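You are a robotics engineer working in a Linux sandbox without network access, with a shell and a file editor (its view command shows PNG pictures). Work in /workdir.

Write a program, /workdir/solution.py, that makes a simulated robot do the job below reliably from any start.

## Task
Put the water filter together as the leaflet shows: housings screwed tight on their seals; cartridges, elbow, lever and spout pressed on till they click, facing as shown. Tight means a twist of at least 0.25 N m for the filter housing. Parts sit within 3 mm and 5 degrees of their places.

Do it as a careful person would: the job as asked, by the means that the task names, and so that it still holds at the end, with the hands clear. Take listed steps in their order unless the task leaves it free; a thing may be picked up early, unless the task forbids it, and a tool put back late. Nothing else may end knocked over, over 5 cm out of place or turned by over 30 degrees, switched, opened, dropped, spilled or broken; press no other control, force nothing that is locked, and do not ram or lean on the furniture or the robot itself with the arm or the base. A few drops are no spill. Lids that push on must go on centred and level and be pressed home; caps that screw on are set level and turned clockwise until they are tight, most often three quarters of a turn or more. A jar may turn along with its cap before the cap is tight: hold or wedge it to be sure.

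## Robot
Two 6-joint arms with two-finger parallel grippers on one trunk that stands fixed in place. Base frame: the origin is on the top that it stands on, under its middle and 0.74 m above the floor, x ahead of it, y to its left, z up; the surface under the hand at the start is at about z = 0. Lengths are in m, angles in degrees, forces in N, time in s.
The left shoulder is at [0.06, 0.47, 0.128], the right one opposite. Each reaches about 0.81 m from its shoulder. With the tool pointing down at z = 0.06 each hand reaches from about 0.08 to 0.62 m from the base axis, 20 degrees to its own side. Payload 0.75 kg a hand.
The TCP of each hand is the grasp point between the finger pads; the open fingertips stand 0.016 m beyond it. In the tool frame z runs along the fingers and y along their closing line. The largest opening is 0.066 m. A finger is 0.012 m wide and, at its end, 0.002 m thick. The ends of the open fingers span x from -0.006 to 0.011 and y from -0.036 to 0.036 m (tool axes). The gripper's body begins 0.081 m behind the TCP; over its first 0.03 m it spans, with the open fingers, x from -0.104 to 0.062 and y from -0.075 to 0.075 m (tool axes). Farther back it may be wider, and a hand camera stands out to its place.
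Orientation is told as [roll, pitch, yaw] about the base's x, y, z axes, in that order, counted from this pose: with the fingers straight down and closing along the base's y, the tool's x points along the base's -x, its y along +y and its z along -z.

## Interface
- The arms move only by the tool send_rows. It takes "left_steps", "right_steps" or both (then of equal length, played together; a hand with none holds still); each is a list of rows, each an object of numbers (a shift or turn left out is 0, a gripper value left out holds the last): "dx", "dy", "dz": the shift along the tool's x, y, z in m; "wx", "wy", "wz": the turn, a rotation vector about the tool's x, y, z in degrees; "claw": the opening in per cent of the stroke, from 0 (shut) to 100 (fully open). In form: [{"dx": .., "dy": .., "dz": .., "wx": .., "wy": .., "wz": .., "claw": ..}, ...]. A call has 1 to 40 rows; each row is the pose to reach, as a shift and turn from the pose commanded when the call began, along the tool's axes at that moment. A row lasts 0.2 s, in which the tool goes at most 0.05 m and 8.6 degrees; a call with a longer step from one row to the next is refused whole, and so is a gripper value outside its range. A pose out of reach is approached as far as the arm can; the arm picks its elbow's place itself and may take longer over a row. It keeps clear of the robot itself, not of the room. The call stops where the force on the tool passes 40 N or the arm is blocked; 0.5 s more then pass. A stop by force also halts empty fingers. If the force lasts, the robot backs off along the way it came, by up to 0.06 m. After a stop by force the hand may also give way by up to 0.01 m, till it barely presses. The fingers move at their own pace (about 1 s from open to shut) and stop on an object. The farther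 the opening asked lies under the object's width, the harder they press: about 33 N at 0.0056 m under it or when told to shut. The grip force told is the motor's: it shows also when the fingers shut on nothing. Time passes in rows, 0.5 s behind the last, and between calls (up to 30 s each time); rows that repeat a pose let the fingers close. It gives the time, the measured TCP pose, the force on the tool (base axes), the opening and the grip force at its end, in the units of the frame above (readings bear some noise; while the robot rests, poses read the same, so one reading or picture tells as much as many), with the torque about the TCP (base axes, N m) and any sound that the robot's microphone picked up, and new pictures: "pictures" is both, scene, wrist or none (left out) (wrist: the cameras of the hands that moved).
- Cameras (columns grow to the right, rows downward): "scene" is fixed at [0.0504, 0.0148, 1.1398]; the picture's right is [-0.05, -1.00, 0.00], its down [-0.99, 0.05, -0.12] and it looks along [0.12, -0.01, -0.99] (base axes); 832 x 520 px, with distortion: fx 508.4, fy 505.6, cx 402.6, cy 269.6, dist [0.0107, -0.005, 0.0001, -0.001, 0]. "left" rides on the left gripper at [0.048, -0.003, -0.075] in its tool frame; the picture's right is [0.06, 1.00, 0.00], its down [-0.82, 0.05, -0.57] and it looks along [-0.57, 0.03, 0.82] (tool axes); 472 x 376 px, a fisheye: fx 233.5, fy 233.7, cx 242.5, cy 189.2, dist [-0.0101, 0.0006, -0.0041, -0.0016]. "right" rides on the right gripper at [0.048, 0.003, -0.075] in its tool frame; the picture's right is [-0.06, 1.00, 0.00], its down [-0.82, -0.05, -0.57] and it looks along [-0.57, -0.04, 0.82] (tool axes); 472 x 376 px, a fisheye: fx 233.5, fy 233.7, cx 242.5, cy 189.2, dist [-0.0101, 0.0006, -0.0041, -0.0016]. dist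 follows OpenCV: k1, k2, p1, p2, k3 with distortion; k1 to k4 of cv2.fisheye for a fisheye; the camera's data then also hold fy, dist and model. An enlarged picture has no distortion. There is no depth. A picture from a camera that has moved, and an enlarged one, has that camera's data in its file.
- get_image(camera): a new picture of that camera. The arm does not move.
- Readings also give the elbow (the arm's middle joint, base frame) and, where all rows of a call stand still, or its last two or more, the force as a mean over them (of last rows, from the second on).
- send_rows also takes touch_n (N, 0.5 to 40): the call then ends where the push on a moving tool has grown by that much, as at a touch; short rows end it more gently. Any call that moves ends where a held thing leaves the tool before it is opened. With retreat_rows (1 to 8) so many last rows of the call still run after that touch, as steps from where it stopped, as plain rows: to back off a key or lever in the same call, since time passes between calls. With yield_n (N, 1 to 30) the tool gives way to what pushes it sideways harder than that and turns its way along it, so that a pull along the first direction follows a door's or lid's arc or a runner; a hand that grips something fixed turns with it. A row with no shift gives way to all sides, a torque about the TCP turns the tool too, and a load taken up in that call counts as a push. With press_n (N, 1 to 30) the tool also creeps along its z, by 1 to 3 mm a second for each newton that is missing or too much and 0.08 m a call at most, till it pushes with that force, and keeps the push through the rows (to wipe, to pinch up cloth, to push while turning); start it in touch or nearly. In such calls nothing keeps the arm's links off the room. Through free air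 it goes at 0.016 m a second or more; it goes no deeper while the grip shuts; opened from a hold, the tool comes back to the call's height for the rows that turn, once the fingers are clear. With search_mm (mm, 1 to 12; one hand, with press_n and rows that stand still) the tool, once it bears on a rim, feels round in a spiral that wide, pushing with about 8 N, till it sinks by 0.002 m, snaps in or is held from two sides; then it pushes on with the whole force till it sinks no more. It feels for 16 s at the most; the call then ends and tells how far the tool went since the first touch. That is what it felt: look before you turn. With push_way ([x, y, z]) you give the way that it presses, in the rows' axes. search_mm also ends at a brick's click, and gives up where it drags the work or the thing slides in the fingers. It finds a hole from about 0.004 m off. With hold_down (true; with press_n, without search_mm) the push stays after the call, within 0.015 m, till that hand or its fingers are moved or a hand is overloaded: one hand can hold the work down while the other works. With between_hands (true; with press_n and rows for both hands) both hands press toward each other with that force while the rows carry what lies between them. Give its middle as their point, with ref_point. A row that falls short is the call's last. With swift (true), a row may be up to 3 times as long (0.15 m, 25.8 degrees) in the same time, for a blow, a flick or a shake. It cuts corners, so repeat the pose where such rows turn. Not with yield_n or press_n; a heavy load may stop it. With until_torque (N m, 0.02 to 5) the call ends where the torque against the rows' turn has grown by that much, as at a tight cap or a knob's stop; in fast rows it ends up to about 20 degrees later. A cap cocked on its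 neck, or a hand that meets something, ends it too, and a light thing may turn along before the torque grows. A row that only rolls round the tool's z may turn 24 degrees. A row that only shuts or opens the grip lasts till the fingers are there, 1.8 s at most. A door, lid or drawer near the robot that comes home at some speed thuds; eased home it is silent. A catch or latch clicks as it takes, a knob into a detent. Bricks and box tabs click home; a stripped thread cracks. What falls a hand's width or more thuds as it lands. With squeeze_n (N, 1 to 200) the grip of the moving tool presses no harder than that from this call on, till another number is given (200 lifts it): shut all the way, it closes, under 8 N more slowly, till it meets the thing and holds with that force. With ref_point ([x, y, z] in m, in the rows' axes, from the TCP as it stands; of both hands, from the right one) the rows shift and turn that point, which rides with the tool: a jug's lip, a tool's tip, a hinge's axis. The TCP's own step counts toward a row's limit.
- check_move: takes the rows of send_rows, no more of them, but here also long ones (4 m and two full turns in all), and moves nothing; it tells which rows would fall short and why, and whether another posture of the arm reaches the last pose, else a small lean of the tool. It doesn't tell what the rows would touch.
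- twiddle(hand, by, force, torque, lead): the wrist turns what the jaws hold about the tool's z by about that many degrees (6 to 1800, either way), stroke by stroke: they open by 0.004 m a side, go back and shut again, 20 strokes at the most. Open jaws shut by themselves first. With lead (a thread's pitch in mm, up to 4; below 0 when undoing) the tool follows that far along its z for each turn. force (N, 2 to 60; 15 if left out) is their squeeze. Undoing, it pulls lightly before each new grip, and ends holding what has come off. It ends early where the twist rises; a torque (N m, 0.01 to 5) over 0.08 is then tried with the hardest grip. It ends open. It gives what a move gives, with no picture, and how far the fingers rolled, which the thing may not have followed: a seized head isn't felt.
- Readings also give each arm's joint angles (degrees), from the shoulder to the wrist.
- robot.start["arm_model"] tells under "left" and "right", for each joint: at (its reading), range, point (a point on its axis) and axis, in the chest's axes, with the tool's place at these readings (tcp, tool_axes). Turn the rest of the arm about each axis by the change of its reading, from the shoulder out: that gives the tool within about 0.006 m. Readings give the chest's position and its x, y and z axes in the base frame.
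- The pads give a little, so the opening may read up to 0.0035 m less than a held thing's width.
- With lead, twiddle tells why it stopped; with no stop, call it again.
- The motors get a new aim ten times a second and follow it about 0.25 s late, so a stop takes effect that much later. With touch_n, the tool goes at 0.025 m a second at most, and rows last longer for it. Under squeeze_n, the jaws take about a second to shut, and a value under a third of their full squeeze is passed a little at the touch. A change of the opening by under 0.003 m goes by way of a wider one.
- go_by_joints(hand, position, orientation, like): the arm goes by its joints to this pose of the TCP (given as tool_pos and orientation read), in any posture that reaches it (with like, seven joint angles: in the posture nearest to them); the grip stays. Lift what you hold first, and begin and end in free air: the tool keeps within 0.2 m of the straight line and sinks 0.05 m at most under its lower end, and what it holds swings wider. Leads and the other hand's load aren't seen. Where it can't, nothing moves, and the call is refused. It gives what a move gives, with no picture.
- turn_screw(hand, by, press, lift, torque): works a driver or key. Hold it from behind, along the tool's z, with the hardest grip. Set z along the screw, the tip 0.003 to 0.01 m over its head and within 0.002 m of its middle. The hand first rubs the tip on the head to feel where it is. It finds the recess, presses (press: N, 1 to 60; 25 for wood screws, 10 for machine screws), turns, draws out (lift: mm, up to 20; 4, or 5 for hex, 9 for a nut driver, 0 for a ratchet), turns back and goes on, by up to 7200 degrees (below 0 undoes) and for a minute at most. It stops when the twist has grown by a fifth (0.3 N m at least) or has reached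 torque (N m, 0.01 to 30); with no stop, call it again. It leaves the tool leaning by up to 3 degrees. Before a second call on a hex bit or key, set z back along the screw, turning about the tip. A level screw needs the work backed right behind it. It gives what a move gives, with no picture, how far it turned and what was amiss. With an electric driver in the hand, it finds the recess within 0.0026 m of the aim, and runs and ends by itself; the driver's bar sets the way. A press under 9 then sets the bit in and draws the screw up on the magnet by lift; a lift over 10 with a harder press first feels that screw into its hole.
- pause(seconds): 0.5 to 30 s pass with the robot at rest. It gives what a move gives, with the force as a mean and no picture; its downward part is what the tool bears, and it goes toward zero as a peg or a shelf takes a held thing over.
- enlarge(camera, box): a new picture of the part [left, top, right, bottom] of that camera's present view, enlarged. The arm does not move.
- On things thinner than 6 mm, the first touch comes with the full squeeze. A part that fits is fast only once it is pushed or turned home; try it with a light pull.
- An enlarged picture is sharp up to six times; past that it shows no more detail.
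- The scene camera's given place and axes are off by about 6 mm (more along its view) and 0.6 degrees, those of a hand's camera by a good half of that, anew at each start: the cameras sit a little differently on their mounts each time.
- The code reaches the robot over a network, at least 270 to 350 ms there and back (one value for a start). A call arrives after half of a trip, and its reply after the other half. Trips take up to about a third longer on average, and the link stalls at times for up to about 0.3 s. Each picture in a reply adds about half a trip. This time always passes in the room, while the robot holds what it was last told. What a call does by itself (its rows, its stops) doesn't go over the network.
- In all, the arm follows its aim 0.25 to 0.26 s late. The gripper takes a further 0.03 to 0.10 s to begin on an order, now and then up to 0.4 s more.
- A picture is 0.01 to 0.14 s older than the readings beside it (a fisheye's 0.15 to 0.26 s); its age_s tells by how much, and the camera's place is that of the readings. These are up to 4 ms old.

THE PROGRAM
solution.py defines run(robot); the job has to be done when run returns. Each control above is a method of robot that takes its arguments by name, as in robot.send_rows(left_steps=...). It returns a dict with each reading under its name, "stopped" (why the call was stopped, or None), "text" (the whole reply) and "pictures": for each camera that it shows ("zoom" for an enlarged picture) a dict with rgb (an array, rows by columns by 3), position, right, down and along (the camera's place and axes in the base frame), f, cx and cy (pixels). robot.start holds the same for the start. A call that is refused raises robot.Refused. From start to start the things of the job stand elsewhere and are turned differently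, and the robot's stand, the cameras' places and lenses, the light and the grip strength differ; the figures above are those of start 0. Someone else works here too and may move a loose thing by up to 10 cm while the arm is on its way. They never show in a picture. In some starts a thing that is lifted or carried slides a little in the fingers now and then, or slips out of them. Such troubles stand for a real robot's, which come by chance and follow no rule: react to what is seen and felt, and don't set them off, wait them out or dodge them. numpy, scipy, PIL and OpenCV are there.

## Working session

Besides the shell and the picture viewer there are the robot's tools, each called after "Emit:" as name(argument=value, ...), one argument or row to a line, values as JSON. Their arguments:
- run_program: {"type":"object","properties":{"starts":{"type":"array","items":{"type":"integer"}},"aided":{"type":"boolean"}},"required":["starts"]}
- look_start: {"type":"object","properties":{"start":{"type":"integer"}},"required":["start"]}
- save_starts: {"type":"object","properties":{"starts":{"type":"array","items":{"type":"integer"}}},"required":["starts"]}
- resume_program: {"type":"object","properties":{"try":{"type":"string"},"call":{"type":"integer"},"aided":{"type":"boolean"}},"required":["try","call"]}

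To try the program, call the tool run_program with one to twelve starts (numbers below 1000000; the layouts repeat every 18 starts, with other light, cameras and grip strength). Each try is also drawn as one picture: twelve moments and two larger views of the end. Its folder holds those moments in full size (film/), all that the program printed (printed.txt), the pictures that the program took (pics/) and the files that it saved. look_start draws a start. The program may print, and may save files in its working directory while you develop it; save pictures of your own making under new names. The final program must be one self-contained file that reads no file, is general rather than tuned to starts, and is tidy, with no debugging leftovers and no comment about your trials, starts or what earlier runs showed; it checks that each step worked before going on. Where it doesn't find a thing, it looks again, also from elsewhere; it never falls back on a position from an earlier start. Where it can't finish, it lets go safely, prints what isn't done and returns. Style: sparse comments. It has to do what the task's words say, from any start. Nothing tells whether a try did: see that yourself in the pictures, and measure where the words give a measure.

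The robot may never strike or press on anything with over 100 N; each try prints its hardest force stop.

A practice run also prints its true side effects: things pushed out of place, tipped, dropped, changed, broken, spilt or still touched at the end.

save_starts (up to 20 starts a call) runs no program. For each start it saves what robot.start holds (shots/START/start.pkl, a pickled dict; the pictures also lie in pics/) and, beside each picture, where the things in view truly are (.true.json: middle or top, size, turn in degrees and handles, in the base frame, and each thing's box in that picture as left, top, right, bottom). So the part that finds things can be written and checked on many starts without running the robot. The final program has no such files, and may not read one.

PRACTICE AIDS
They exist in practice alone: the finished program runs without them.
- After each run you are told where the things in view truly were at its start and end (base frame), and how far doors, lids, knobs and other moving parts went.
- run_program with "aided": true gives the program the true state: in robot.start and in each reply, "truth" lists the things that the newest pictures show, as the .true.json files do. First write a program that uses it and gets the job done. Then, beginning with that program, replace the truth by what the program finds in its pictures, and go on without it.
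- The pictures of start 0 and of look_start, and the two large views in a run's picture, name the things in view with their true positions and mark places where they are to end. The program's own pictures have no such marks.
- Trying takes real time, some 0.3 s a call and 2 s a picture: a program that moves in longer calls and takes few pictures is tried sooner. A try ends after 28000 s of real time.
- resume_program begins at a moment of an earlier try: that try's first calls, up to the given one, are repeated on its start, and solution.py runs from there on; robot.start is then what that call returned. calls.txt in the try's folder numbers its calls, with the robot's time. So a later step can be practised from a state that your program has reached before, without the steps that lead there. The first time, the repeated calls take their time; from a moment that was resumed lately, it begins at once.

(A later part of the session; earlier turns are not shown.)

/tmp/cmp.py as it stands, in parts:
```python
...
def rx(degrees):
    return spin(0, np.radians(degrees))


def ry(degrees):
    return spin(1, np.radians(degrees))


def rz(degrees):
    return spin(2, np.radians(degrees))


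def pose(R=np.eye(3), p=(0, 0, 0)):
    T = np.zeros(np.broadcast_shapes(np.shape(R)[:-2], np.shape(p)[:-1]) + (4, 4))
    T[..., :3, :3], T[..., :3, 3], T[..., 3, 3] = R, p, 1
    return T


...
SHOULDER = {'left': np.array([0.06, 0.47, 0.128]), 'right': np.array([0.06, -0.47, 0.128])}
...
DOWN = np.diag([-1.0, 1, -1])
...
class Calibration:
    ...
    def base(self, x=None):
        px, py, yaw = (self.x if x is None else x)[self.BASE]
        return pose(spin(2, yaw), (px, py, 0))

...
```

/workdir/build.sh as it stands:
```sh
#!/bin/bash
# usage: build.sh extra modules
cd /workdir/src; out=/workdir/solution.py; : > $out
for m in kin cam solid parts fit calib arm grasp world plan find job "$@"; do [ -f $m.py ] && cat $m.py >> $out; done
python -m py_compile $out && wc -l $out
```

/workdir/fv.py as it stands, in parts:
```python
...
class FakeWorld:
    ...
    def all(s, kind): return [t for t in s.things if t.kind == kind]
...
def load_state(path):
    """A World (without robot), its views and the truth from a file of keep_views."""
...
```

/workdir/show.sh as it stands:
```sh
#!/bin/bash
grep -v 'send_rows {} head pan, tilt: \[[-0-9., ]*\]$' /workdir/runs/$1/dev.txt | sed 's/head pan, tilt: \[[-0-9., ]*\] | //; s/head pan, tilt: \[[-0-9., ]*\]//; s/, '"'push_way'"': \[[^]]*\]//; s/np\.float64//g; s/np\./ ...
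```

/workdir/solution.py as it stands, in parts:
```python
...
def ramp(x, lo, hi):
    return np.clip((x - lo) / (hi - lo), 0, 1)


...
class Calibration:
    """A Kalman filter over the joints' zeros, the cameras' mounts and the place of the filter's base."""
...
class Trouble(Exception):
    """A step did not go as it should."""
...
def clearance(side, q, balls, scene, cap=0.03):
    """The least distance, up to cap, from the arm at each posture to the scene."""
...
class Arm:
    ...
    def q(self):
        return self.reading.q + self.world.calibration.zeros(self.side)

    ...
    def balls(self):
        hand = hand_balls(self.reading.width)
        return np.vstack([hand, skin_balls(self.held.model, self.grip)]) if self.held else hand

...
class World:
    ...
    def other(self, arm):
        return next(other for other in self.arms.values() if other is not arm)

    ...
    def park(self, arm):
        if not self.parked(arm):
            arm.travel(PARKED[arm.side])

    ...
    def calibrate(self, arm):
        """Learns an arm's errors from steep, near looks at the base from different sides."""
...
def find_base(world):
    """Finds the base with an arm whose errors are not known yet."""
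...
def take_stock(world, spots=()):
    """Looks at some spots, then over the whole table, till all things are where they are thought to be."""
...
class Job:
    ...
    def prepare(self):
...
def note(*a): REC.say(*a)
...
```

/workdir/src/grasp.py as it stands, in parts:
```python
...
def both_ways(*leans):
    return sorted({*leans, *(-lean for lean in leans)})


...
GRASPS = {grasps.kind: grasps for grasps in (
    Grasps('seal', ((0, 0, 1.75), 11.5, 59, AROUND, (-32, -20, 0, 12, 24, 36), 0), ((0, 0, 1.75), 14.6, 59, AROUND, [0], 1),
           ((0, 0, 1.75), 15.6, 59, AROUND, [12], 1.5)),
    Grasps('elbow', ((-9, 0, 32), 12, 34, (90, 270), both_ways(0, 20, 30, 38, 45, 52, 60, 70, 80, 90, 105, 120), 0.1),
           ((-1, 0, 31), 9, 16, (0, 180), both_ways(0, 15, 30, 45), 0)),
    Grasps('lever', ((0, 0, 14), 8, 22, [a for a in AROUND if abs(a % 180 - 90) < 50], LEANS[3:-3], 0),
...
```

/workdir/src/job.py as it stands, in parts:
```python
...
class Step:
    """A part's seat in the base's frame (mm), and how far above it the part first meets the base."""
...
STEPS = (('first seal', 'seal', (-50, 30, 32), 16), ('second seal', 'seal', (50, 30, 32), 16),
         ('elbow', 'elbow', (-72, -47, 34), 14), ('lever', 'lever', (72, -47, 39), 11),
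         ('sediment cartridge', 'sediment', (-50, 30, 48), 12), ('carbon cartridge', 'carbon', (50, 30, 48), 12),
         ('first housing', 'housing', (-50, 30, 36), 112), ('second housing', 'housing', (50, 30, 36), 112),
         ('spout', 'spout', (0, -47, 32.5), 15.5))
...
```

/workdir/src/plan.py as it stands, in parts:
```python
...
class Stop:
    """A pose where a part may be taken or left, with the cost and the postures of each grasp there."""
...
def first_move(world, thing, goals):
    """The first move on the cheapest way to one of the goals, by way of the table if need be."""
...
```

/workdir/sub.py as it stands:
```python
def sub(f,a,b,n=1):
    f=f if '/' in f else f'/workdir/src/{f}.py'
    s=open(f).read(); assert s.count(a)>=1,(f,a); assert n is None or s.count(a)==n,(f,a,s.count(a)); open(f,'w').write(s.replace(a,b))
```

```bash
cd /workdir && python - <<'E'
from sub import sub
sub('grasp', '''    the hand's azimuths and leans about that point, and a cost."""
''', '''    the hand's azimuths and leans about that point, a cost, and the turn of their axes if they are not the part's."""
''')
sub('grasp', '''        for point, depth, width, azimuths, leans, cost in sets:
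            for lean in leans:
                G = pose(rz(np.array(azimuths)) @ ry(-lean) @ DOWN, np.array(point) / 1000) @ pose(p=(-0.0025, 0, -depth / 1000))
''', '''        for point, depth, width, azimuths, leans, cost, *turn in sets:
            for lean in leans:
                R = (turn or [np.eye(3)])[0] @ rz(np.array(azimuths)) @ ry(-lean) @ DOWN
                G = pose(R, np.array(point) / 1000) @ pose(p=(-0.0025, 0, -depth / 1000))
''')
sub('grasp', '''           ((-1, 0, 31), 9, 16, (0, 180), both_ways(0, 15, 30, 45), 0)),
''', '''           ((-1, 0, 31), 9, 16, (0, 180), both_ways(0, 15, 30, 45), 0),
           ((-16, 0, 32), 12.5, 15, (0, 180), EITHER_SIDE, 2, rx(90)), ((0, 0, 21), 14, 42, (0, 180), EITHER_SIDE, 2.5, rx(90)),
           ((0, 0, 17), 13, 16, range(0, 360, 30), both_ways(75, 105), 3)),
''')
sub('grasp', '''CARTRIDGE = ''', '''EITHER_SIDE = (*both_ways(0, 20, 40, 140, 160), 180)
CARTRIDGE = ''')
E
cat > t26.py <<'E'
import fv, dev
from fv import *
for r in (1, 2, 9, 17):
    w, _, e = load_state(sorted(glob.glob(f'runs/021_start{r}/state*'))[0])
    th, = w.all('elbow'); g = GRASPS['elbow']
    st = Stop(w, th, th.T)
    for side in SHOULDER: print(r, side, [(int(k), int(g.width[k] * 1000), round(float(st.cost[side][k].min()), 1)) for k in np.flatnonzero(np.isfinite(st.cost[side].min(1)))])
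    seat = w.calibration.base() @ Step(*STEPS[2]).seat; t0 = time.time()
    goals = [Stop(w, th, seat @ pose(rz(a)), 0.034, (1.5 + abs(a) / 180) * (a != 0)) for a in range(-180, 180, 30)]
    m = first_move(w, th, goals)
    print('   ', m and (m.side, m.row, g.width[m.row], round(m.cost, 1), m.end in goals), round(time.time() - t0, 1))
E
OMP_NUM_THREADS=1 python t26.py 2>&1 | cut -c1-300
```

```text
1 left [(96, 42, 2.9), (98, 42, 1.6), (99, 42, 1.5)]
1 right []
    ('left', np.int64(99), np.float64(0.042), np.float64(4.9), False) 1.8
2 left [(61, 15, 1.6), (74, 15, 1.3), (76, 15, 2.1)]
2 right []
    ('left', np.int64(61), np.float64(0.015), np.float64(5.0), False) 1.8
9 left [(60, 15, 1.9), (61, 15, 1.0), (63, 15, 1.2), (74, 15, 1.1), (76, 15, 1.3), (78, 15, 1.4), (79, 15, 1.1), (94, 42, 2.6)]
9 right []
    ('left', np.int64(79), np.float64(0.015), np.float64(5.2), False) 1.5
17 left [(103, 16, 3.5), (145, 16, 2.8)]
17 right []
    ('left', np.int64(145), np.float64(0.016), np.float64(7.1), False) 3.4
```

```bash
cd /workdir && python - <<'E'
from sub import sub
sub('grasp', '''        for stops, spheres, things, wanted in (([0], balls[~tips], scene, 0.015), ([0], balls[tips], scene, 0.002),
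                                               ([1, 2, 3, 4], balls, scene, 0.015), ([0, 4], balls, part, 0.002)):
            left = np.isfinite(cost) & (grasps.opening == opening)[:, None]
            if left.any():
                free = clearance(side, q[left][:, stops], spheres, things, wanted).min(1)
                cost[left] += np.where(free > 0, 1.5 * ramp(free, wanted, 0) ** 2, np.inf)
''', '''        for stops, spheres, things, wanted, least in (
                ([0], balls[~tips], scene, 0.015, 0), ([0], balls[tips], scene, 0.002, -0.002),
                ([1, 2, 3, 4], balls, scene, 0.015, 0), ([0, 4], balls, part, 0.002, 0)):
            left = np.isfinite(cost) & (grasps.opening == opening)[:, None]
            if left.any():
                free = clearance(side, q[left][:, stops], spheres, things, wanted).min(1)
                cost[left] += np.where(free > least, 1.5 * (1 - free / wanted) ** 2 + 4 * (free < 0), np.inf)
''')
sub('job', '''    def prepare(self):
        world = self.world
        for arm in world.arms.values():
            world.park(arm)
        find_base(world)
        for arm in world.arms.values():
            world.park(world.other(arm))
            world.calibrate(arm)
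        take_stock(world)
        world.begun = True
''', '''    def prepare(self):
        """Finds the base, learns the arms' errors from it and finds all parts."""
        world = self.world
        for _ in range(3):
            try:
                world.things, world.calibration = [], Calibration()
                for arm in world.arms.values():
                    world.park(arm)
                find_base(world)
                for arm in world.arms.values():
                    world.park(world.other(arm))
                    world.calibrate(arm)
                take_stock(world)
                world.begun = True
                return
            except Trouble as trouble:
                print('looking round: %s' % trouble)
                note('TROUBLE', trouble)  #dev
        raise Trouble('the parts cannot be found')
''')
E
OMP_NUM_THREADS=1 python t26.py 2>&1 | cut -c1-300; ./build.sh devlib exp; python -m pyflakes solution.py | head; du -sh runs
```

```text
1 left [(60, 15, 12.6), (76, 15, 11.2), (78, 15, 8.8), (79, 15, 8.4), (81, 42, 7.8), (83, 42, 11.5), (94, 42, 9.2), (96, 42, 2.9), (98, 42, 1.6), (99, 42, 1.5), (103, 16, 11.0), (145, 16, 9.7)]
1 right []
    ('left', np.int64(99), np.float64(0.042), np.float64(4.9), False) 2.0
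2 left [(61, 15, 1.6), (74, 15, 1.3), (76, 15, 2.1), (81, 42, 10.3)]
2 right []
    ('left', np.int64(61), np.float64(0.015), np.float64(5.0), False) 2.0
9 left [(60, 15, 1.9), (61, 15, 1.0), (63, 15, 1.2), (74, 15, 1.1), (76, 15, 1.3), (78, 15, 1.4), (79, 15, 1.1), (81, 42, 9.7), (83, 42, 7.0), (94, 42, 2.6), (96, 42, 10.3), (146, 16, 11.0)]
9 right []
    ('left', np.int64(79), np.float64(0.015), np.float64(5.2), False) 1.7
17 left [(0, 34, 7.5), (2, 34, 6.0), (4, 34, 8.6), (37, 34, 10.1), (39, 34, 8.9), (41, 34, 7.7), (43, 34, 6.1), (45, 34, 8.4), (80, 42, 11.6), (97, 42, 9.7), (99, 42, 8.7), (103, 16, 3.5), (145, 16, 2.8)]
17 right []
    ('left', np.int64(145), np.float64(0.016), np.float64(7.1), False) 3.7
1987 /workdir/solution.py
1.3G	runs
python3.13: No module named pyflakes
```

```bash
cd /workdir && du -sh runs/* | sort -k2 | awk '{printf "%s %s; ", $1, $2}'; df -h /workdir | tail -1; ls
```

```text
6.5M runs/002_start13; 1.9M runs/004_start13; 1.8M runs/004_start14; 1.9M runs/004_start9; 1.1M runs/005_start12; 1020K runs/005_start17; 1.1M runs/005_start9; 1.2M runs/006_start12; 1.1M runs/006_start17; 1.1M runs/006_start9; 1.6M runs/007_start13; 4.6M runs/007_start14; 4.6M runs/007_start9; 4.8M runs/008_start14; 8.2M runs/008_start17; 2.0M runs/009_start12; 2.0M runs/009_start17; 1.9M runs/009_start5; 2.4M runs/010_start12; 2.4M runs/010_start17; 2.3M runs/010_start5; 1.4M runs/011_start5; 1.9M runs/012_start5; 2.0M runs/013_start14; 1.9M runs/013_start17; 2.1M runs/013_start4; 3.9M runs/014_start14; 3.3M runs/014_start17; 4.1M runs/014_start7; 1.1M runs/015_start0; 1.2M runs/015_start1; 1.2M runs/015_start10; 1.2M runs/015_start11; 1.1M runs/015_start2; 1.1M runs/015_start3; 1.3M runs/015_start4; 1.1M runs/015_start5; 1.2M runs/015_start6; 1.1M runs/015_start7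; 1.1M runs/015_start8; 1.2M runs/015_start9; 30M runs/016_start0; 30M runs/016_start1; 30M runs/016_start2; 17M runs/017_start21; 5.2M runs/017_start22; 17M runs/017_start23; 19M runs/017_start24; 21M runs/017_start25; 22M runs/017_start26; 5.1M runs/017_start27; 17M runs/017_start28; 19M runs/017_start29; 17M runs/017_start30; 17M runs/017_start31; 19M runs/017_start32; 40M runs/018_start22; 10M runs/018_start25; 39M runs/018_start30; 114M runs/019_start0; 86M runs/019_start3; 166M runs/019_start5; 102M runs/021_start0; 79M runs/021_start1; 98M runs/021_start17; 77M runs/021_start2; 94M runs/021_start9; /dev/vda        252G  2.7G   79G   4% /
__pycache__
build.sh
dev.py
ft.py
fv.py
mont.py
old
pics
replay.py
runs
shots
show.sh
solution.py
src
start0
sub.py
t1.py
t10.py
t2.py
t20.py
t21.py
t22.py
t23.py
t24.py
t26.py
t27.py
t3.py
t4.py
t5.py
t6.py
t7.py
t8.py
t9.py
tmp
```

Emit:
run_program(
  starts=[37,38,40,41,42,43,44,45,46,47,48,53],
  aided=true,
)

```text
start 37: the program ran to its end; ended at 1792 s after 817 calls; force stops 1, the hardest at 40 N; side effects: none; picture: runs/022_start37/film.png
truly, at the start (base frame, m): water filter foot middle [0.358, 0.08, 0.03], turned -48.0 degrees; filter seal middle [0.27, 0.48, 0.015], turned 90.0 degrees; filter seal middle [0.27, 0.37, 0.015], turned 90.0 degrees; inlet elbow middle [0.485, 0.381, 0.011], turned 57.0 degrees; flow lever middle [0.155, 0.003, 0.012], turned 38.0 degrees; sediment cartridge middle [0.447, 0.507, 0.054], turned 125.0 degrees; carbon cartridge middle [0.593, 0.416, 0.05], turned -178.0 degrees; filter housing middle [0.226, -0.28, 0.076], turned 136.0 degrees; filter housing middle [0.259, -0.185, 0.076], turned -86.0 degrees; filter spout middle [0.378, -0.217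, 0.088], turned -94.0 degrees; grey housing tray middle [0.313, -0.213, 0.01], turned -94.0 degrees; filter leaflet middle [0.618, 0.064, 0.133], turned -91.0 degrees; grey cartridge tray middle [0.345, 0.425, 0.01], turned -90.0 degrees
truly, at the end (base frame, m): water filter foot middle [0.356, 0.08, 0.03], turned -49.0 degrees; filter seal middle [0.411, 0.062, 0.034], turned 46.0 degrees; filter seal middle [0.345, 0.137, 0.034], turned 69.0 degrees; inlet elbow middle [0.267, 0.11, 0.055], turned -50.0 degrees; flow lever middle [0.357, -0.015, 0.052], turned -48.0 degrees; sediment cartridge middle [0.346, 0.137, 0.099], turned 71.0 degrees; carbon cartridge middle [0.411, 0.061, 0.098], turned 128.0 degrees; filter housing middle [0.411, 0.061, 0.108], turned 75.0 degrees; filter housing middle [0.346, 0.137, 0.108], turned -26.0 degrees; filter spout middle [0.427, -0.19, 0.088], turned -159.0 degrees; grey cartridge tray middle [0.349, 0.432, 0.01], turned -85.0 degrees
lever: the lever does not click
lever: the right arm was stopped in row 5 (right hand): the force on the tool passed its limit at 40 N (the readings are from after the stop); the commanded pose is now the measured one
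lever: the lever has come loose again
spout: no spout can be brought to its place
spout: no spout can be brought to its place
spout: no spout can be brought to its place
spout: no spout can be brought to its place
spout: no spout can be brought to its place
spout: no spout can be brought to its place
spout: no spout can be brought to its place
spout: no spout can be brought to its place
Stopped: the spout failed too often. Not done: spout.

start 38: the program ran to its end; ended at 1350 s after 633 calls; force stops 0; side effects: none; picture: runs/022_start38/film.png
truly, at the start (base frame, m): water filter foot middle [0.272, 0.096, 0.03], turned 2.0 degrees; filter seal middle [0.278, 0.456, 0.015], turned 86.0 degrees; filter seal middle [0.27, 0.346, 0.015], turned 86.0 degrees; inlet elbow middle [0.493, 0.431, 0.013], turned 21.0 degrees; flow lever middle [0.336, -0.04, 0.012], turned 84.0 degrees; sediment cartridge middle [0.418, 0.41, 0.054], turned 18.0 degrees; carbon cartridge middle [0.188, 0.349, 0.05], turned -102.0 degrees; filter housing middle [0.349, -0.156, 0.076], turned 121.0 degrees; filter housing middle [0.259, -0.304, 0.076], turned -152.0 degrees; filter spout middle [0.409, -0.23, 0.088], turned -93.0 degrees; grey cartridge tray middle [0.349, 0.396, 0.01], turned -94.0 degrees; filter leaflet middle [0.606, 0.141, 0.133], turned -90.0 degrees; grey housing tray middle [0.345, -0.228, 0.01], turned -93.0 degrees
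truly, at the end (base frame, m): water filter foot middle [0.273, 0.097, 0.03], turned 2.0 degrees; filter seal middle [0.321, 0.129, 0.034], turned 44.0 degrees; filter seal middle [0.221, 0.125, 0.034], turned 42.0 degrees; inlet elbow middle [0.193, 0.048, 0.055], turned 1.0 degrees; flow lever middle [0.347, 0.038, 0.052], turned 2.0 degrees; sediment cartridge middle [0.222, 0.125, 0.099], turned -31.0 degrees; carbon cartridge middle [0.322, 0.129, 0.099], turned -106.0 degrees; filter housing middle [0.222, 0.125, 0.108], turned 172.0 degrees; filter housing middle [0.322, 0.129, 0.108], turned 169.0 degrees; filter spout middle [0.275, 0.022, 0.117], turned 2.0 degrees; grey cartridge tray middle [0.349, 0.396, 0.01], turned -94.0 degrees

start 40: the program ran to its end; ended at 1292 s after 640 calls; force stops 0; side effects: none; picture: runs/022_start40/film.png
truly, at the start (base frame, m): water filter foot middle [0.315, -0.034, 0.03], turned -92.0 degrees; filter seal middle [0.202, 0.372, 0.015], turned 88.0 degrees; filter seal middle [0.198, 0.262, 0.015], turned 88.0 degrees; inlet elbow middle [0.302, 0.192, 0.013], turned -176.0 degrees; flow lever middle [0.19, -0.354, 0.016], turned 163.0 degrees; sediment cartridge middle [0.461, 0.338, 0.05], turned 107.0 degrees; carbon cartridge middle [0.179, 0.051, 0.05], turned 107.0 degrees; filter housing middle [0.489, -0.299, 0.072], turned -104.0 degrees; filter housing middle [0.215, -0.22, 0.076], turned 57.0 degrees; filter spout middle [0.35, -0.314, 0.088], turned -93.0 degrees; grey housing tray middle [0.286, -0.311, 0.01], turned -93.0 degrees; filter leaflet middle [0.575, 0.01, 0.133], turned -90.0 degrees; grey cartridge tray middle [0.275, 0.314, 0.01], turned -92.0 degrees
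truly, at the end (base frame, m): water filter foot middle [0.315, -0.034, 0.03], turned -92.0 degrees; filter seal middle [0.345, -0.085, 0.034], turned 150.0 degrees; filter seal middle [0.347, 0.015, 0.034], turned 83.0 degrees; inlet elbow middle [0.271, 0.048, 0.055], turned -91.0 degrees; flow lever middle [0.252, -0.104, 0.052], turned -92.0 degrees; sediment cartridge middle [0.347, 0.015, 0.098], turned 64.0 degrees; carbon cartridge middle [0.344, -0.085, 0.098], turned 88.0 degrees; filter housing middle [0.347, 0.015, 0.108], turned -87.0 degrees; filter housing middle [0.344, -0.085, 0.108], turned 34.0 degrees; filter spout middle [0.241, -0.032, 0.117], turned -91.0 degrees; grey cartridge tray middle [0.267, 0.311, 0.01], turned -94.0 degrees; grey housing tray middle [0.285, -0.31, 0.01], turned -93.0 degrees
lever: the lever is not where it was
first housing: the housing is not tight on its seal

start 41: the program ran to its end; ended at 1168 s after 591 calls; force stops 0; side effects: none; picture: runs/022_start41/film.png
truly, at the start (base frame, m): water filter foot middle [0.24, 0.062, 0.03], turned -91.0 degrees; filter seal middle [0.22, 0.38, 0.015], turned 90.0 degrees; filter seal middle [0.22, 0.27, 0.015], turned 90.0 degrees; inlet elbow middle [0.377, 0.036, 0.008], turned 48.0 degrees; flow lever middle [0.231, -0.117, 0.012], turned 146.0 degrees; sediment cartridge middle [0.365, 0.384, 0.054], turned -39.0 degrees; carbon cartridge middle [0.366, 0.523, 0.05], turned 116.0 degrees; filter housing middle [0.394, -0.055, 0.072], turned -130.0 degrees; filter housing middle [0.359, -0.409, 0.076], turned 138.0 degrees; filter spout middle [0.333, -0.308, 0.088], turned -90.0 degrees; filter leaflet middle [0.575, 0.01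, 0.133], turned -90.0 degrees; grey housing tray middle [0.268, -0.308, 0.01], turned -90.0 degrees; grey cartridge tray middle [0.295, 0.325, 0.01], turned -90.0 degrees
truly, at the end (base frame, m): water filter foot middle [0.24, 0.063, 0.03], turned -90.0 degrees; filter seal middle [0.27, 0.013, 0.034], turned 56.0 degrees; filter seal middle [0.27, 0.113, 0.034], turned 73.0 degrees; inlet elbow middle [0.193, 0.144, 0.055], turned -90.0 degrees; flow lever middle [0.178, -0.009, 0.052], turned -90.0 degrees; sediment cartridge middle [0.27, 0.113, 0.098], turned -88.0 degrees; carbon cartridge middle [0.27, 0.015, 0.1], turned 42.0 degrees; filter housing middle [0.27, 0.113, 0.108], turned -140.0 degrees; filter housing middle [0.27, 0.013, 0.108], turned -168.0 degrees; filter spout middle [0.166, 0.063, 0.117], turned -90.0 degrees; grey cartridge tray middle [0.295, 0.325, 0.01], turned -90.0 degrees; grey housing tray middle [0.267, -0.309, 0.01], turned -90.0 degrees

start 42: the program ran to its end; ended at 1673 s after 837 calls; force stops 0; side effects: none; picture: runs/022_start42/film.png
truly, at the start (base frame, m): water filter foot middle [0.419, -0.07, 0.03], turned -87.0 degrees; filter seal middle [0.254, 0.368, 0.015], turned 90.0 degrees; filter seal middle [0.254, 0.258, 0.015], turned 90.0 degrees; inlet elbow middle [0.381, 0.318, 0.012], turned -155.0 degrees; flow lever middle [0.521, -0.417, 0.012], turned -160.0 degrees; sediment cartridge middle [0.119, 0.112, 0.05], turned -67.0 degrees; carbon cartridge middle [0.296, -0.002, 0.05], turned 99.0 degrees; filter housing middle [0.214, -0.145, 0.072], turned -106.0 degrees; filter housing middle [0.385, -0.288, 0.076], turned -169.0 degrees; filter spout middle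 [0.391, -0.355, 0.088], turned -92.0 degrees; grey housing tray middle [0.326, -0.353, 0.01], turned -92.0 degrees; filter leaflet middle [0.624, -0.061, 0.133], turned -90.0 degrees; grey cartridge tray middle [0.329, 0.312, 0.01], turned -90.0 degrees
truly, at the end (base frame, m): water filter foot middle [0.418, -0.069, 0.03], turned -86.0 degrees; filter seal middle [0.452, -0.116, 0.034], turned -176.0 degrees; filter seal middle [0.445, -0.017, 0.034], turned 68.0 degrees; inlet elbow middle [0.365, 0.008, 0.055], turned -86.0 degrees; flow lever middle [0.362, -0.146, 0.052], turned -86.0 degrees; sediment cartridge middle [0.445, -0.017, 0.098], turned -105.0 degrees; carbon cartridge middle [0.452, -0.117, 0.098], turned 77.0 degrees; filter housing middle [0.445, -0.017, 0.108], turned -140.0 degrees; filter housing middle [0.452, -0.117, 0.108], turned -127.0 degrees; filter spout middle [0.344, -0.075, 0.117], turned -86.0 degrees; grey housing tray middle [0.326, -0.353, 0.01], turned -92.0 degrees; grey cartridge tray middle [0.329, 0.312, 0.01], turned -90.0 degrees
first housing: the housing does not go in
first housing: the fingers missed the housing
second housing: the fingers missed the housing

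start 43: the program ran to its end; ended at 1176 s after 585 calls; force stops 0; side effects: none; picture: runs/022_start43/film.png
truly, at the start (base frame, m): water filter foot middle [0.225, -0.078, 0.03], turned 114.0 degrees; filter seal middle [0.229, 0.286, 0.015], turned 96.0 degrees; filter seal middle [0.241, 0.176, 0.015], turned 96.0 degrees; inlet elbow middle [0.375, 0.02, 0.008], turned -81.0 degrees; flow lever middle [0.415, -0.074, 0.012], turned 129.0 degrees; sediment cartridge middle [0.093, 0.273, 0.05], turned -16.0 degrees; carbon cartridge middle [0.378, 0.212, 0.054], turned -98.0 degrees; filter housing middle [0.304, -0.303, 0.076], turned -133.0 degrees; filter housing middle [0.406, -0.225, 0.072], turned -118.0 degrees; filter spout middle [0.36, -0.405, 0.088], turned -90.0 degrees; grey cartridge tray middle [0.31, 0.239, 0.01], turned -84.0 degrees; filter leaflet middle [0.577, -0.1, 0.133], turned -90.0 degrees; grey housing tray middle [0.295, -0.405, 0.01], turned -90.0 degrees
truly, at the end (base frame, m): water filter foot middle [0.223, -0.079, 0.03], turned 115.0 degrees; filter seal middle [0.175, -0.046, 0.034], turned 58.0 degrees; filter seal middle [0.217, -0.137, 0.034], turned 48.0 degrees; inlet elbow middle [0.299, -0.133, 0.055], turned 114.0 degrees; flow lever middle [0.249, 0.012, 0.052], turned 114.0 degrees; sediment cartridge middle [0.216, -0.137, 0.099], turned -110.0 degrees; carbon cartridge middle [0.175, -0.046, 0.098], turned -132.0 degrees; filter housing middle [0.175, -0.046, 0.108], turned -118.0 degrees; filter housing middle [0.216, -0.137, 0.108], turned -102.0 degrees; filter spout middle [0.291, -0.049, 0.117], turned 111.0 degrees; grey housing tray middle [0.295, -0.405, 0.01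], turned -90.0 degrees; grey cartridge tray middle [0.31, 0.239, 0.01], turned -84.0 degrees
lever: no lever can be brought to its place

start 44: the program ran to its end; ended at 1425 s after 698 calls; force stops 1, the hardest at 48 N; side effects: none; picture: runs/022_start44/film.png
truly, at the start (base frame, m): water filter foot middle [0.304, 0.089, 0.03], turned 38.0 degrees; filter seal middle [0.271, 0.445, 0.015], turned 92.0 degrees; filter seal middle [0.274, 0.335, 0.015], turned 92.0 degrees; inlet elbow middle [0.438, 0.43, 0.012], turned 167.0 degrees; flow lever middle [0.204, -0.356, 0.016], turned -96.0 degrees; sediment cartridge middle [0.383, 0.411, 0.054], turned -119.0 degrees; carbon cartridge middle [0.359, 0.341, 0.054], turned -108.0 degrees; filter housing middle [0.419, -0.087, 0.072], turned -176.0 degrees; filter housing middle [0.314, -0.367, 0.076], turned 13.0 degrees; filter spout middle [0.384, -0.273, 0.088], turned -83.0 degrees; grey housing tray middle [0.32, -0.281, 0.01], turned -83.0 degrees; filter leaflet middle [0.61, 0.027, 0.133], turned -93.0 degrees; grey cartridge tray middle [0.347, 0.392, 0.01], turned -88.0 degrees
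truly, at the end (base frame, m): water filter foot middle [0.302, 0.092, 0.03], turned 37.0 degrees; filter seal middle [0.324, 0.147, 0.034], turned 43.0 degrees; filter seal middle [0.244, 0.085, 0.034], turned 52.0 degrees; inlet elbow middle [0.266, 0.006, 0.055], turned 36.0 degrees; flow lever middle [0.397, 0.087, 0.052], turned 37.0 degrees; sediment cartridge middle [0.244, 0.086, 0.099], turned -161.0 degrees; carbon cartridge middle [0.324, 0.147, 0.099], turned -142.0 degrees; filter housing middle [0.244, 0.086, 0.108], turned 168.0 degrees; filter housing middle [0.324, 0.146, 0.108], turned 20.0 degrees; filter spout middle [0.348, 0.033, 0.117], turned 38.0 degrees; grey cartridge tray middle [0.339, 0.401, 0.01], turned -80.0 degrees; grey housing tray middle [0.32, -0.281, 0.01], turned -83.0 degrees
second seal: the left arm was stopped in row 3 (left hand): the force on the tool passed its limit at 48 N (the readings are from after the stop); the commanded pose is now the measured one
elbow: the elbow is not where it was

start 45: the program ran to its end; ended at 1327 s after 657 calls; force stops 0; side effects: none; picture: runs/022_start45/film.png
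truly, at the start (base frame, m): water filter foot middle [0.244, 0.02, 0.03], turned 110.0 degrees; filter seal middle [0.194, 0.366, 0.015], turned 96.0 degrees; filter seal middle [0.206, 0.257, 0.015], turned 96.0 degrees; inlet elbow middle [0.279, 0.199, 0.016], turned 60.0 degrees; flow lever middle [0.332, -0.212, 0.016], turned -25.0 degrees; sediment cartridge middle [0.37, 0.426, 0.054], turned 176.0 degrees; carbon cartridge middle [0.274, 0.378, 0.054], turned -177.0 degrees; filter housing middle [0.52, -0.268, 0.072], turned 177.0 degrees; filter housing middle [0.301, -0.406, 0.076], turned 45.0 degrees; filter spout middle [0.333, -0.309, 0.088], turned -91.0 degrees; grey cartridge tray middle [0.275, 0.319, 0.01], turned -84.0 degrees; grey housing tray middle [0.268, -0.308, 0.01], turned -91.0 degrees; filter leaflet middle [0.558, 0.011, 0.133], turned -94.0 degrees
truly, at the end (base frame, m): water filter foot middle [0.244, 0.02, 0.03], turned 109.0 degrees; filter seal middle [0.199, 0.057, 0.034], turned 69.0 degrees; filter seal middle [0.232, -0.038, 0.034], turned 85.0 degrees; inlet elbow middle [0.315, -0.041, 0.055], turned 109.0 degrees; flow lever middle [0.278, 0.108, 0.052], turned 109.0 degrees; sediment cartridge middle [0.232, -0.038, 0.099], turned 112.0 degrees; carbon cartridge middle [0.199, 0.057, 0.098], turned 134.0 degrees; filter housing middle [0.232, -0.038, 0.108], turned -173.0 degrees; filter housing middle [0.199, 0.057, 0.108], turned 119.0 degrees; filter spout middle [0.314, 0.044, 0.117], turned 110.0 degrees; grey cartridge tray middle [0.274, 0.32, 0.01], turned -84.0 degrees; grey housing tray middle [0.268, -0.308, 0.01], turned -91.0 degrees
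lever: the lever is not where it was

start 46: the program ran to its end; ended at 1326 s after 621 calls; force stops 0; side effects: none; picture: runs/022_start46/film.png
truly, at the start (base frame, m): water filter foot middle [0.371, 0.102, 0.03], turned 7.0 degrees; filter seal middle [0.248, 0.414, 0.015], turned 94.0 degrees; filter seal middle [0.255, 0.304, 0.015], turned 94.0 degrees; inlet elbow middle [0.547, 0.362, 0.008], turned 23.0 degrees; flow lever middle [0.195, 0.162, 0.012], turned -64.0 degrees; sediment cartridge middle [0.428, 0.453, 0.054], turned -46.0 degrees; carbon cartridge middle [0.407, 0.573, 0.05], turned 97.0 degrees; filter housing middle [0.4, -0.043, 0.072], turned -117.0 degrees; filter housing middle [0.337, -0.219, 0.076], turned 173.0 degrees; filter spout middle [0.389, -0.296, 0.088], turned -85.0 degrees; grey housing tray middle [0.324, -0.302, 0.01], turned -85.0 degrees; grey cartridge tray middle [0.326, 0.364, 0.01], turned -86.0 degrees
truly, at the end (base frame, m): water filter foot middle [0.371, 0.103, 0.03], turned 7.0 degrees; filter seal middle [0.416, 0.138, 0.034], turned 61.0 degrees; filter seal middle [0.317, 0.126, 0.034], turned 86.0 degrees; inlet elbow middle [0.295, 0.047, 0.055], turned 5.0 degrees; flow lever middle [0.449, 0.05, 0.052], turned 7.0 degrees; sediment cartridge middle [0.317, 0.127, 0.098], turned -106.0 degrees; carbon cartridge middle [0.417, 0.138, 0.098], turned 45.0 degrees; filter housing middle [0.317, 0.127, 0.108], turned -119.0 degrees; filter housing middle [0.417, 0.138, 0.108], turned 138.0 degrees; filter spout middle [0.379, 0.029, 0.117], turned 7.0 degrees; grey cartridge tray middle [0.325, 0.365, 0.01], turned -86.0 degrees; grey housing tray middle [0.323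, -0.302, 0.01], turned -85.0 degrees

start 47: the program ran to its end; ended at 1402 s after 665 calls; force stops 0; side effects: none; picture: runs/022_start47/film.png
truly, at the start (base frame, m): water filter foot middle [0.387, 0.112, 0.03], turned 175.0 degrees; filter seal middle [0.265, 0.428, 0.015], turned 90.0 degrees; filter seal middle [0.265, 0.318, 0.015], turned 90.0 degrees; inlet elbow middle [0.347, 0.311, 0.012], turned -33.0 degrees; flow lever middle [0.117, -0.065, 0.012], turned -94.0 degrees; sediment cartridge middle [0.628, 0.366, 0.05], turned 39.0 degrees; carbon cartridge middle [0.191, 0.045, 0.05], turned -92.0 degrees; filter housing middle [0.221, -0.204, 0.076], turned 178.0 degrees; filter housing middle [0.245, -0.33, 0.076], turned -129.0 degrees; filter spout middle [0.373, -0.291, 0.088], turned -100.0 degrees; grey cartridge tray middle [0.34, 0.372, 0.01], turned -90.0 degrees; filter leaflet middle [0.625, 0.06, 0.133], turned -90.0 degrees; grey housing tray middle [0.31, -0.28, 0.01], turned -100.0 degrees
truly, at the end (base frame, m): water filter foot middle [0.387, 0.112, 0.03], turned 175.0 degrees; filter seal middle [0.334, 0.086, 0.034], turned 55.0 degrees; filter seal middle [0.435, 0.079, 0.034], turned 89.0 degrees; inlet elbow middle [0.472, 0.153, 0.055], turned 176.0 degrees; flow lever middle [0.32, 0.18, 0.052], turned 176.0 degrees; sediment cartridge middle [0.434, 0.079, 0.099], turned 5.0 degrees; carbon cartridge middle [0.335, 0.086, 0.098], turned -76.0 degrees; filter housing middle [0.434, 0.078, 0.108], turned -150.0 degrees; filter housing middle [0.335, 0.087, 0.108], turned -80.0 degrees; filter spout middle [0.301, -0.078, 0.009], turned 165.0 degrees; grey cartridge tray middle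 [0.336, 0.373, 0.01], turned -89.0 degrees; grey housing tray middle [0.31, -0.28, 0.01], turned -100.0 degrees
spout: no spout can be brought to its place
spout: no spout can be brought to its place
spout: no spout can be brought to its place
spout: no spout can be brought to its place
spout: no spout can be brought to its place
spout: no spout can be brought to its place
spout: no spout can be brought to its place
spout: no spout can be brought to its place
Stopped: the spout failed too often. Not done: spout.

start 48: the program ran to its end; ended at 1279 s after 611 calls; force stops 0; side effects: none; picture: runs/022_start48/film.png
truly, at the start (base frame, m): water filter foot middle [0.283, -0.063, 0.03], turned -96.0 degrees; filter seal middle [0.243, 0.302, 0.015], turned 93.0 degrees; filter seal middle [0.249, 0.192, 0.015], turned 93.0 degrees; inlet elbow middle [0.63, 0.236, 0.008], turned -80.0 degrees; flow lever middle [0.311, -0.326, 0.016], turned 108.0 degrees; sediment cartridge middle [0.394, 0.323, 0.054], turned -136.0 degrees; carbon cartridge middle [0.539, 0.161, 0.05], turned 94.0 degrees; filter housing middle [0.467, -0.08, 0.072], turned 13.0 degrees; filter housing middle [0.435, -0.213, 0.072], turned -168.0 degrees; filter spout middle [0.41, -0.405, 0.088], turned -90.0 degrees; grey cartridge tray middle [0.321, 0.251, 0.01], turned -87.0 degrees; filter leaflet middle [0.617, -0.143, 0.133], turned -91.0 degrees; grey housing tray middle [0.345, -0.405, 0.01], turned -90.0 degrees
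truly, at the end (base frame, m): water filter foot middle [0.284, -0.063, 0.03], turned -96.0 degrees; filter seal middle [0.308, -0.117, 0.034], turned 20.0 degrees; filter seal middle [0.32, -0.017, 0.034], turned 90.0 degrees; inlet elbow middle [0.246, 0.023, 0.055], turned -96.0 degrees; flow lever middle [0.215, -0.128, 0.052], turned -97.0 degrees; sediment cartridge middle [0.319, -0.017, 0.098], turned 166.0 degrees; carbon cartridge middle [0.309, -0.116, 0.098], turned 56.0 degrees; filter housing middle [0.308, -0.116, 0.108], turned 58.0 degrees; filter housing middle [0.319, -0.017, 0.108], turned -143.0 degrees; filter spout middle [0.21, -0.055, 0.117], turned -96.0 degrees; grey housing tray middle [0.344, -0.405, 0.01], turned -90.0 degrees; grey cartridge tray middle [0.316, 0.259, 0.01], turned -84.0 degrees

start 53: the program ran to its end; ended at 1459 s after 721 calls; force stops 1, the hardest at 43 N; side effects: none; picture: runs/022_start53/film.png
truly, at the start (base frame, m): water filter foot middle [0.199, -0.02, 0.03], turned -64.0 degrees; filter seal middle [0.22, 0.33, 0.015], turned 90.0 degrees; filter seal middle [0.22, 0.22, 0.015], turned 90.0 degrees; inlet elbow middle [0.148, 0.291, 0.012], turned -75.0 degrees; flow lever middle [0.403, -0.147, 0.012], turned -180.0 degrees; sediment cartridge middle [0.344, 0.448, 0.05], turned -140.0 degrees; carbon cartridge middle [0.418, -0.076, 0.05], turned -8.0 degrees; filter housing middle [0.405, 0.027, 0.072], turned 157.0 degrees; filter housing middle [0.231, -0.267, 0.076], turned -153.0 degrees; filter spout middle [0.35, -0.393, 0.088], turned -105.0 degrees; grey housing tray middle [0.288, -0.376, 0.01], turned -105.0 degrees; grey cartridge tray middle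 [0.295, 0.275, 0.01], turned -90.0 degrees; filter leaflet middle [0.565, -0.031, 0.133], turned -90.0 degrees
truly, at the end (base frame, m): water filter foot middle [0.2, -0.02, 0.03], turned -64.0 degrees; filter seal middle [0.249, -0.051, 0.034], turned 133.0 degrees; filter seal middle [0.204, 0.038, 0.034], turned 74.0 degrees; inlet elbow middle [0.122, 0.032, 0.055], turned -64.0 degrees; flow lever middle [0.177, -0.111, 0.052], turned -64.0 degrees; sediment cartridge middle [0.205, 0.038, 0.098], turned -124.0 degrees; carbon cartridge middle [0.249, -0.051, 0.099], turned 8.0 degrees; filter housing middle [0.205, 0.039, 0.108], turned 129.0 degrees; filter housing middle [0.249, -0.051, 0.108], turned -150.0 degrees; filter spout middle [0.133, -0.053, 0.117], turned -63.0 degrees; grey housing tray middle [0.288, -0.376, 0.01], turned -104.0 degrees; grey cartridge tray middle [0.292, 0.282, 0.01], turned -91.0 degrees
second seal: the left arm was stopped in row 3 (left hand): the force on the tool passed its limit at 43 N (the readings are from after the stop); the commanded pose is now the measured one
sediment cartridge: the sediment does not click
sediment cartridge: the sediment does not click
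sediment cartridge: the sediment does not click
```

```bash
cd /workdir && du -sh runs && for r in 37 47; do echo == $r; ./show.sh 022_start$r | grep -A14 'DONE second housing' | cut -c1-220; done; echo; ./show.sh 022_start37 | tail -12 | cut -c1-200;  ./show.sh 022_start47 | tail -12 | cut -c1-200
```

```text
3.5G	runs
== 37
[738 1587s] DONE second housing
[738 1587s] TROUBLE no spout can be brought to its place
[743 1609s]   sweep [0.37 0.07] 59 4.637 2 [0.74 0.77]
[746 1613s]   sweep [0.35 0.47] 130 1.0 4 [0.74 0.77]
[750 1621s]   sweep [ 0.34 -0.41] 121 0.97 6 [0.74 0.77]
[750 1621s]   review base 0.87
[750 1621s]   review leaflet 0.93
[750 1621s]   review tray 0.52
[750 1621s]   review tray 0.86
[750 1621s]   review spout None
[751 1625s] TROUBLE no spout can be brought to its place
[754 1638s]   sweep [0.37 0.07] 59 4.64 2 [0.74 0.77]
[757 1643s]   sweep [0.35 0.5 ] 132 1.0 4 [0.74 0.77]
[761 1651s]   sweep [ 0.52 -0.4 ] 122 0.989 6 [0.74 0.77]
[761 1651s]   review base 0.87
== 47
[559 1153s] DONE second housing
[559 1153s] PLAN spout right False 14.4 row 156 lean 45 47 yaw -55
[563 1168s]   sight spout 0.76 299 [1.5,0.6,1.0] [0.7,0.2,2.6] est-true [2.2,4.1,-0.1] yaw -97.2/-100 tilt 2.0/2
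[567 1172s]   sight spout 0.79 219 [0.0,2.4,1.0] [0.4,-0.1,-1.8] est-true [2.2,6.5,0.8] yaw -99.0/-100 tilt 2.2/2
[569 1177s]   width 8.5
[584 1210s]   rank spout ['1.00/0.70'] (True,'est-true [-1.5,3.3,-1.9] yaw 173.7/165 tilt 92.2/93')
[584 1210s]   rank spout ['0.93/0.70','0.75/0.70','0.78/0.69','0.66/0.40','0.63/0.40'] (True,'est-true [-1.6,3.4,-2.0] yaw 175.2/165 tilt 92.2/93')
[584 1210s]   inspect spout True est-true [-1.6,3.4,-2.0] yaw 175.2/165 tilt 92.2/93
[584 1210s] TROUBLE no spout can be brought to its place
[590 1232s]   sweep [ 0.37 -0.29] 92 6.197 2 [0.74 0.73]
[594 1239s]   sweep [0.36 0.15] 33 2.31 4 [0.74 0.73]
[597 1242s]   sweep [0.35 0.52] 126 1.0 6 [0.74 0.73]
[597 1242s]   review base 0.93
[597 1242s]   review leaflet 0.99
[597 1242s]   review tray 0.83

[805 1761s]   review spout 0.54
[806 1766s] TROUBLE no spout can be brought to its place
[809 1777s]   sweep [0.37 0.07] 59 4.637 2 [0.74 0.77]
[812 1781s]   sweep [0.35 0.52] 128 1.0 4 [0.74 0.77]
[816 1788s]   sweep [ 0.35 -0.4 ] 125 0.991 6 [0.74 0.77]
[816 1788s]   review base 0.87
[816 1788s]   review leaflet 0.94
[816 1788s]   review tray 0.83
[816 1788s]   review tray 0.92
[816 1788s]   review spout 0.65
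[817 1792s] TROUBLE no spout can be brought to its place
[817 1792s] END cpu 173.416640884
[653 1369s]   review spout 0.72
[654 1376s] TROUBLE no spout can be brought to its place
[657 1386s]   sweep [ 0.37 -0.29] 92 6.197 2 [0.74 0.73]
[661 1393s]   sweep [0.38 0.15] 37 2.414 4 [0.74 0.73]
[664 1397s]   sweep [0.35 0.52] 128 1.0 6 [0.74 0.73]
[664 1397s]   review base 0.91
[664 1397s]   review leaflet 0.94
[664 1397s]   review tray 0.8
[664 1397s]   review tray 0.83
[664 1397s]   review spout 0.64
[665 1401s] TROUBLE no spout can be brought to its place
[665 1401s] END cpu 134.072648142
```

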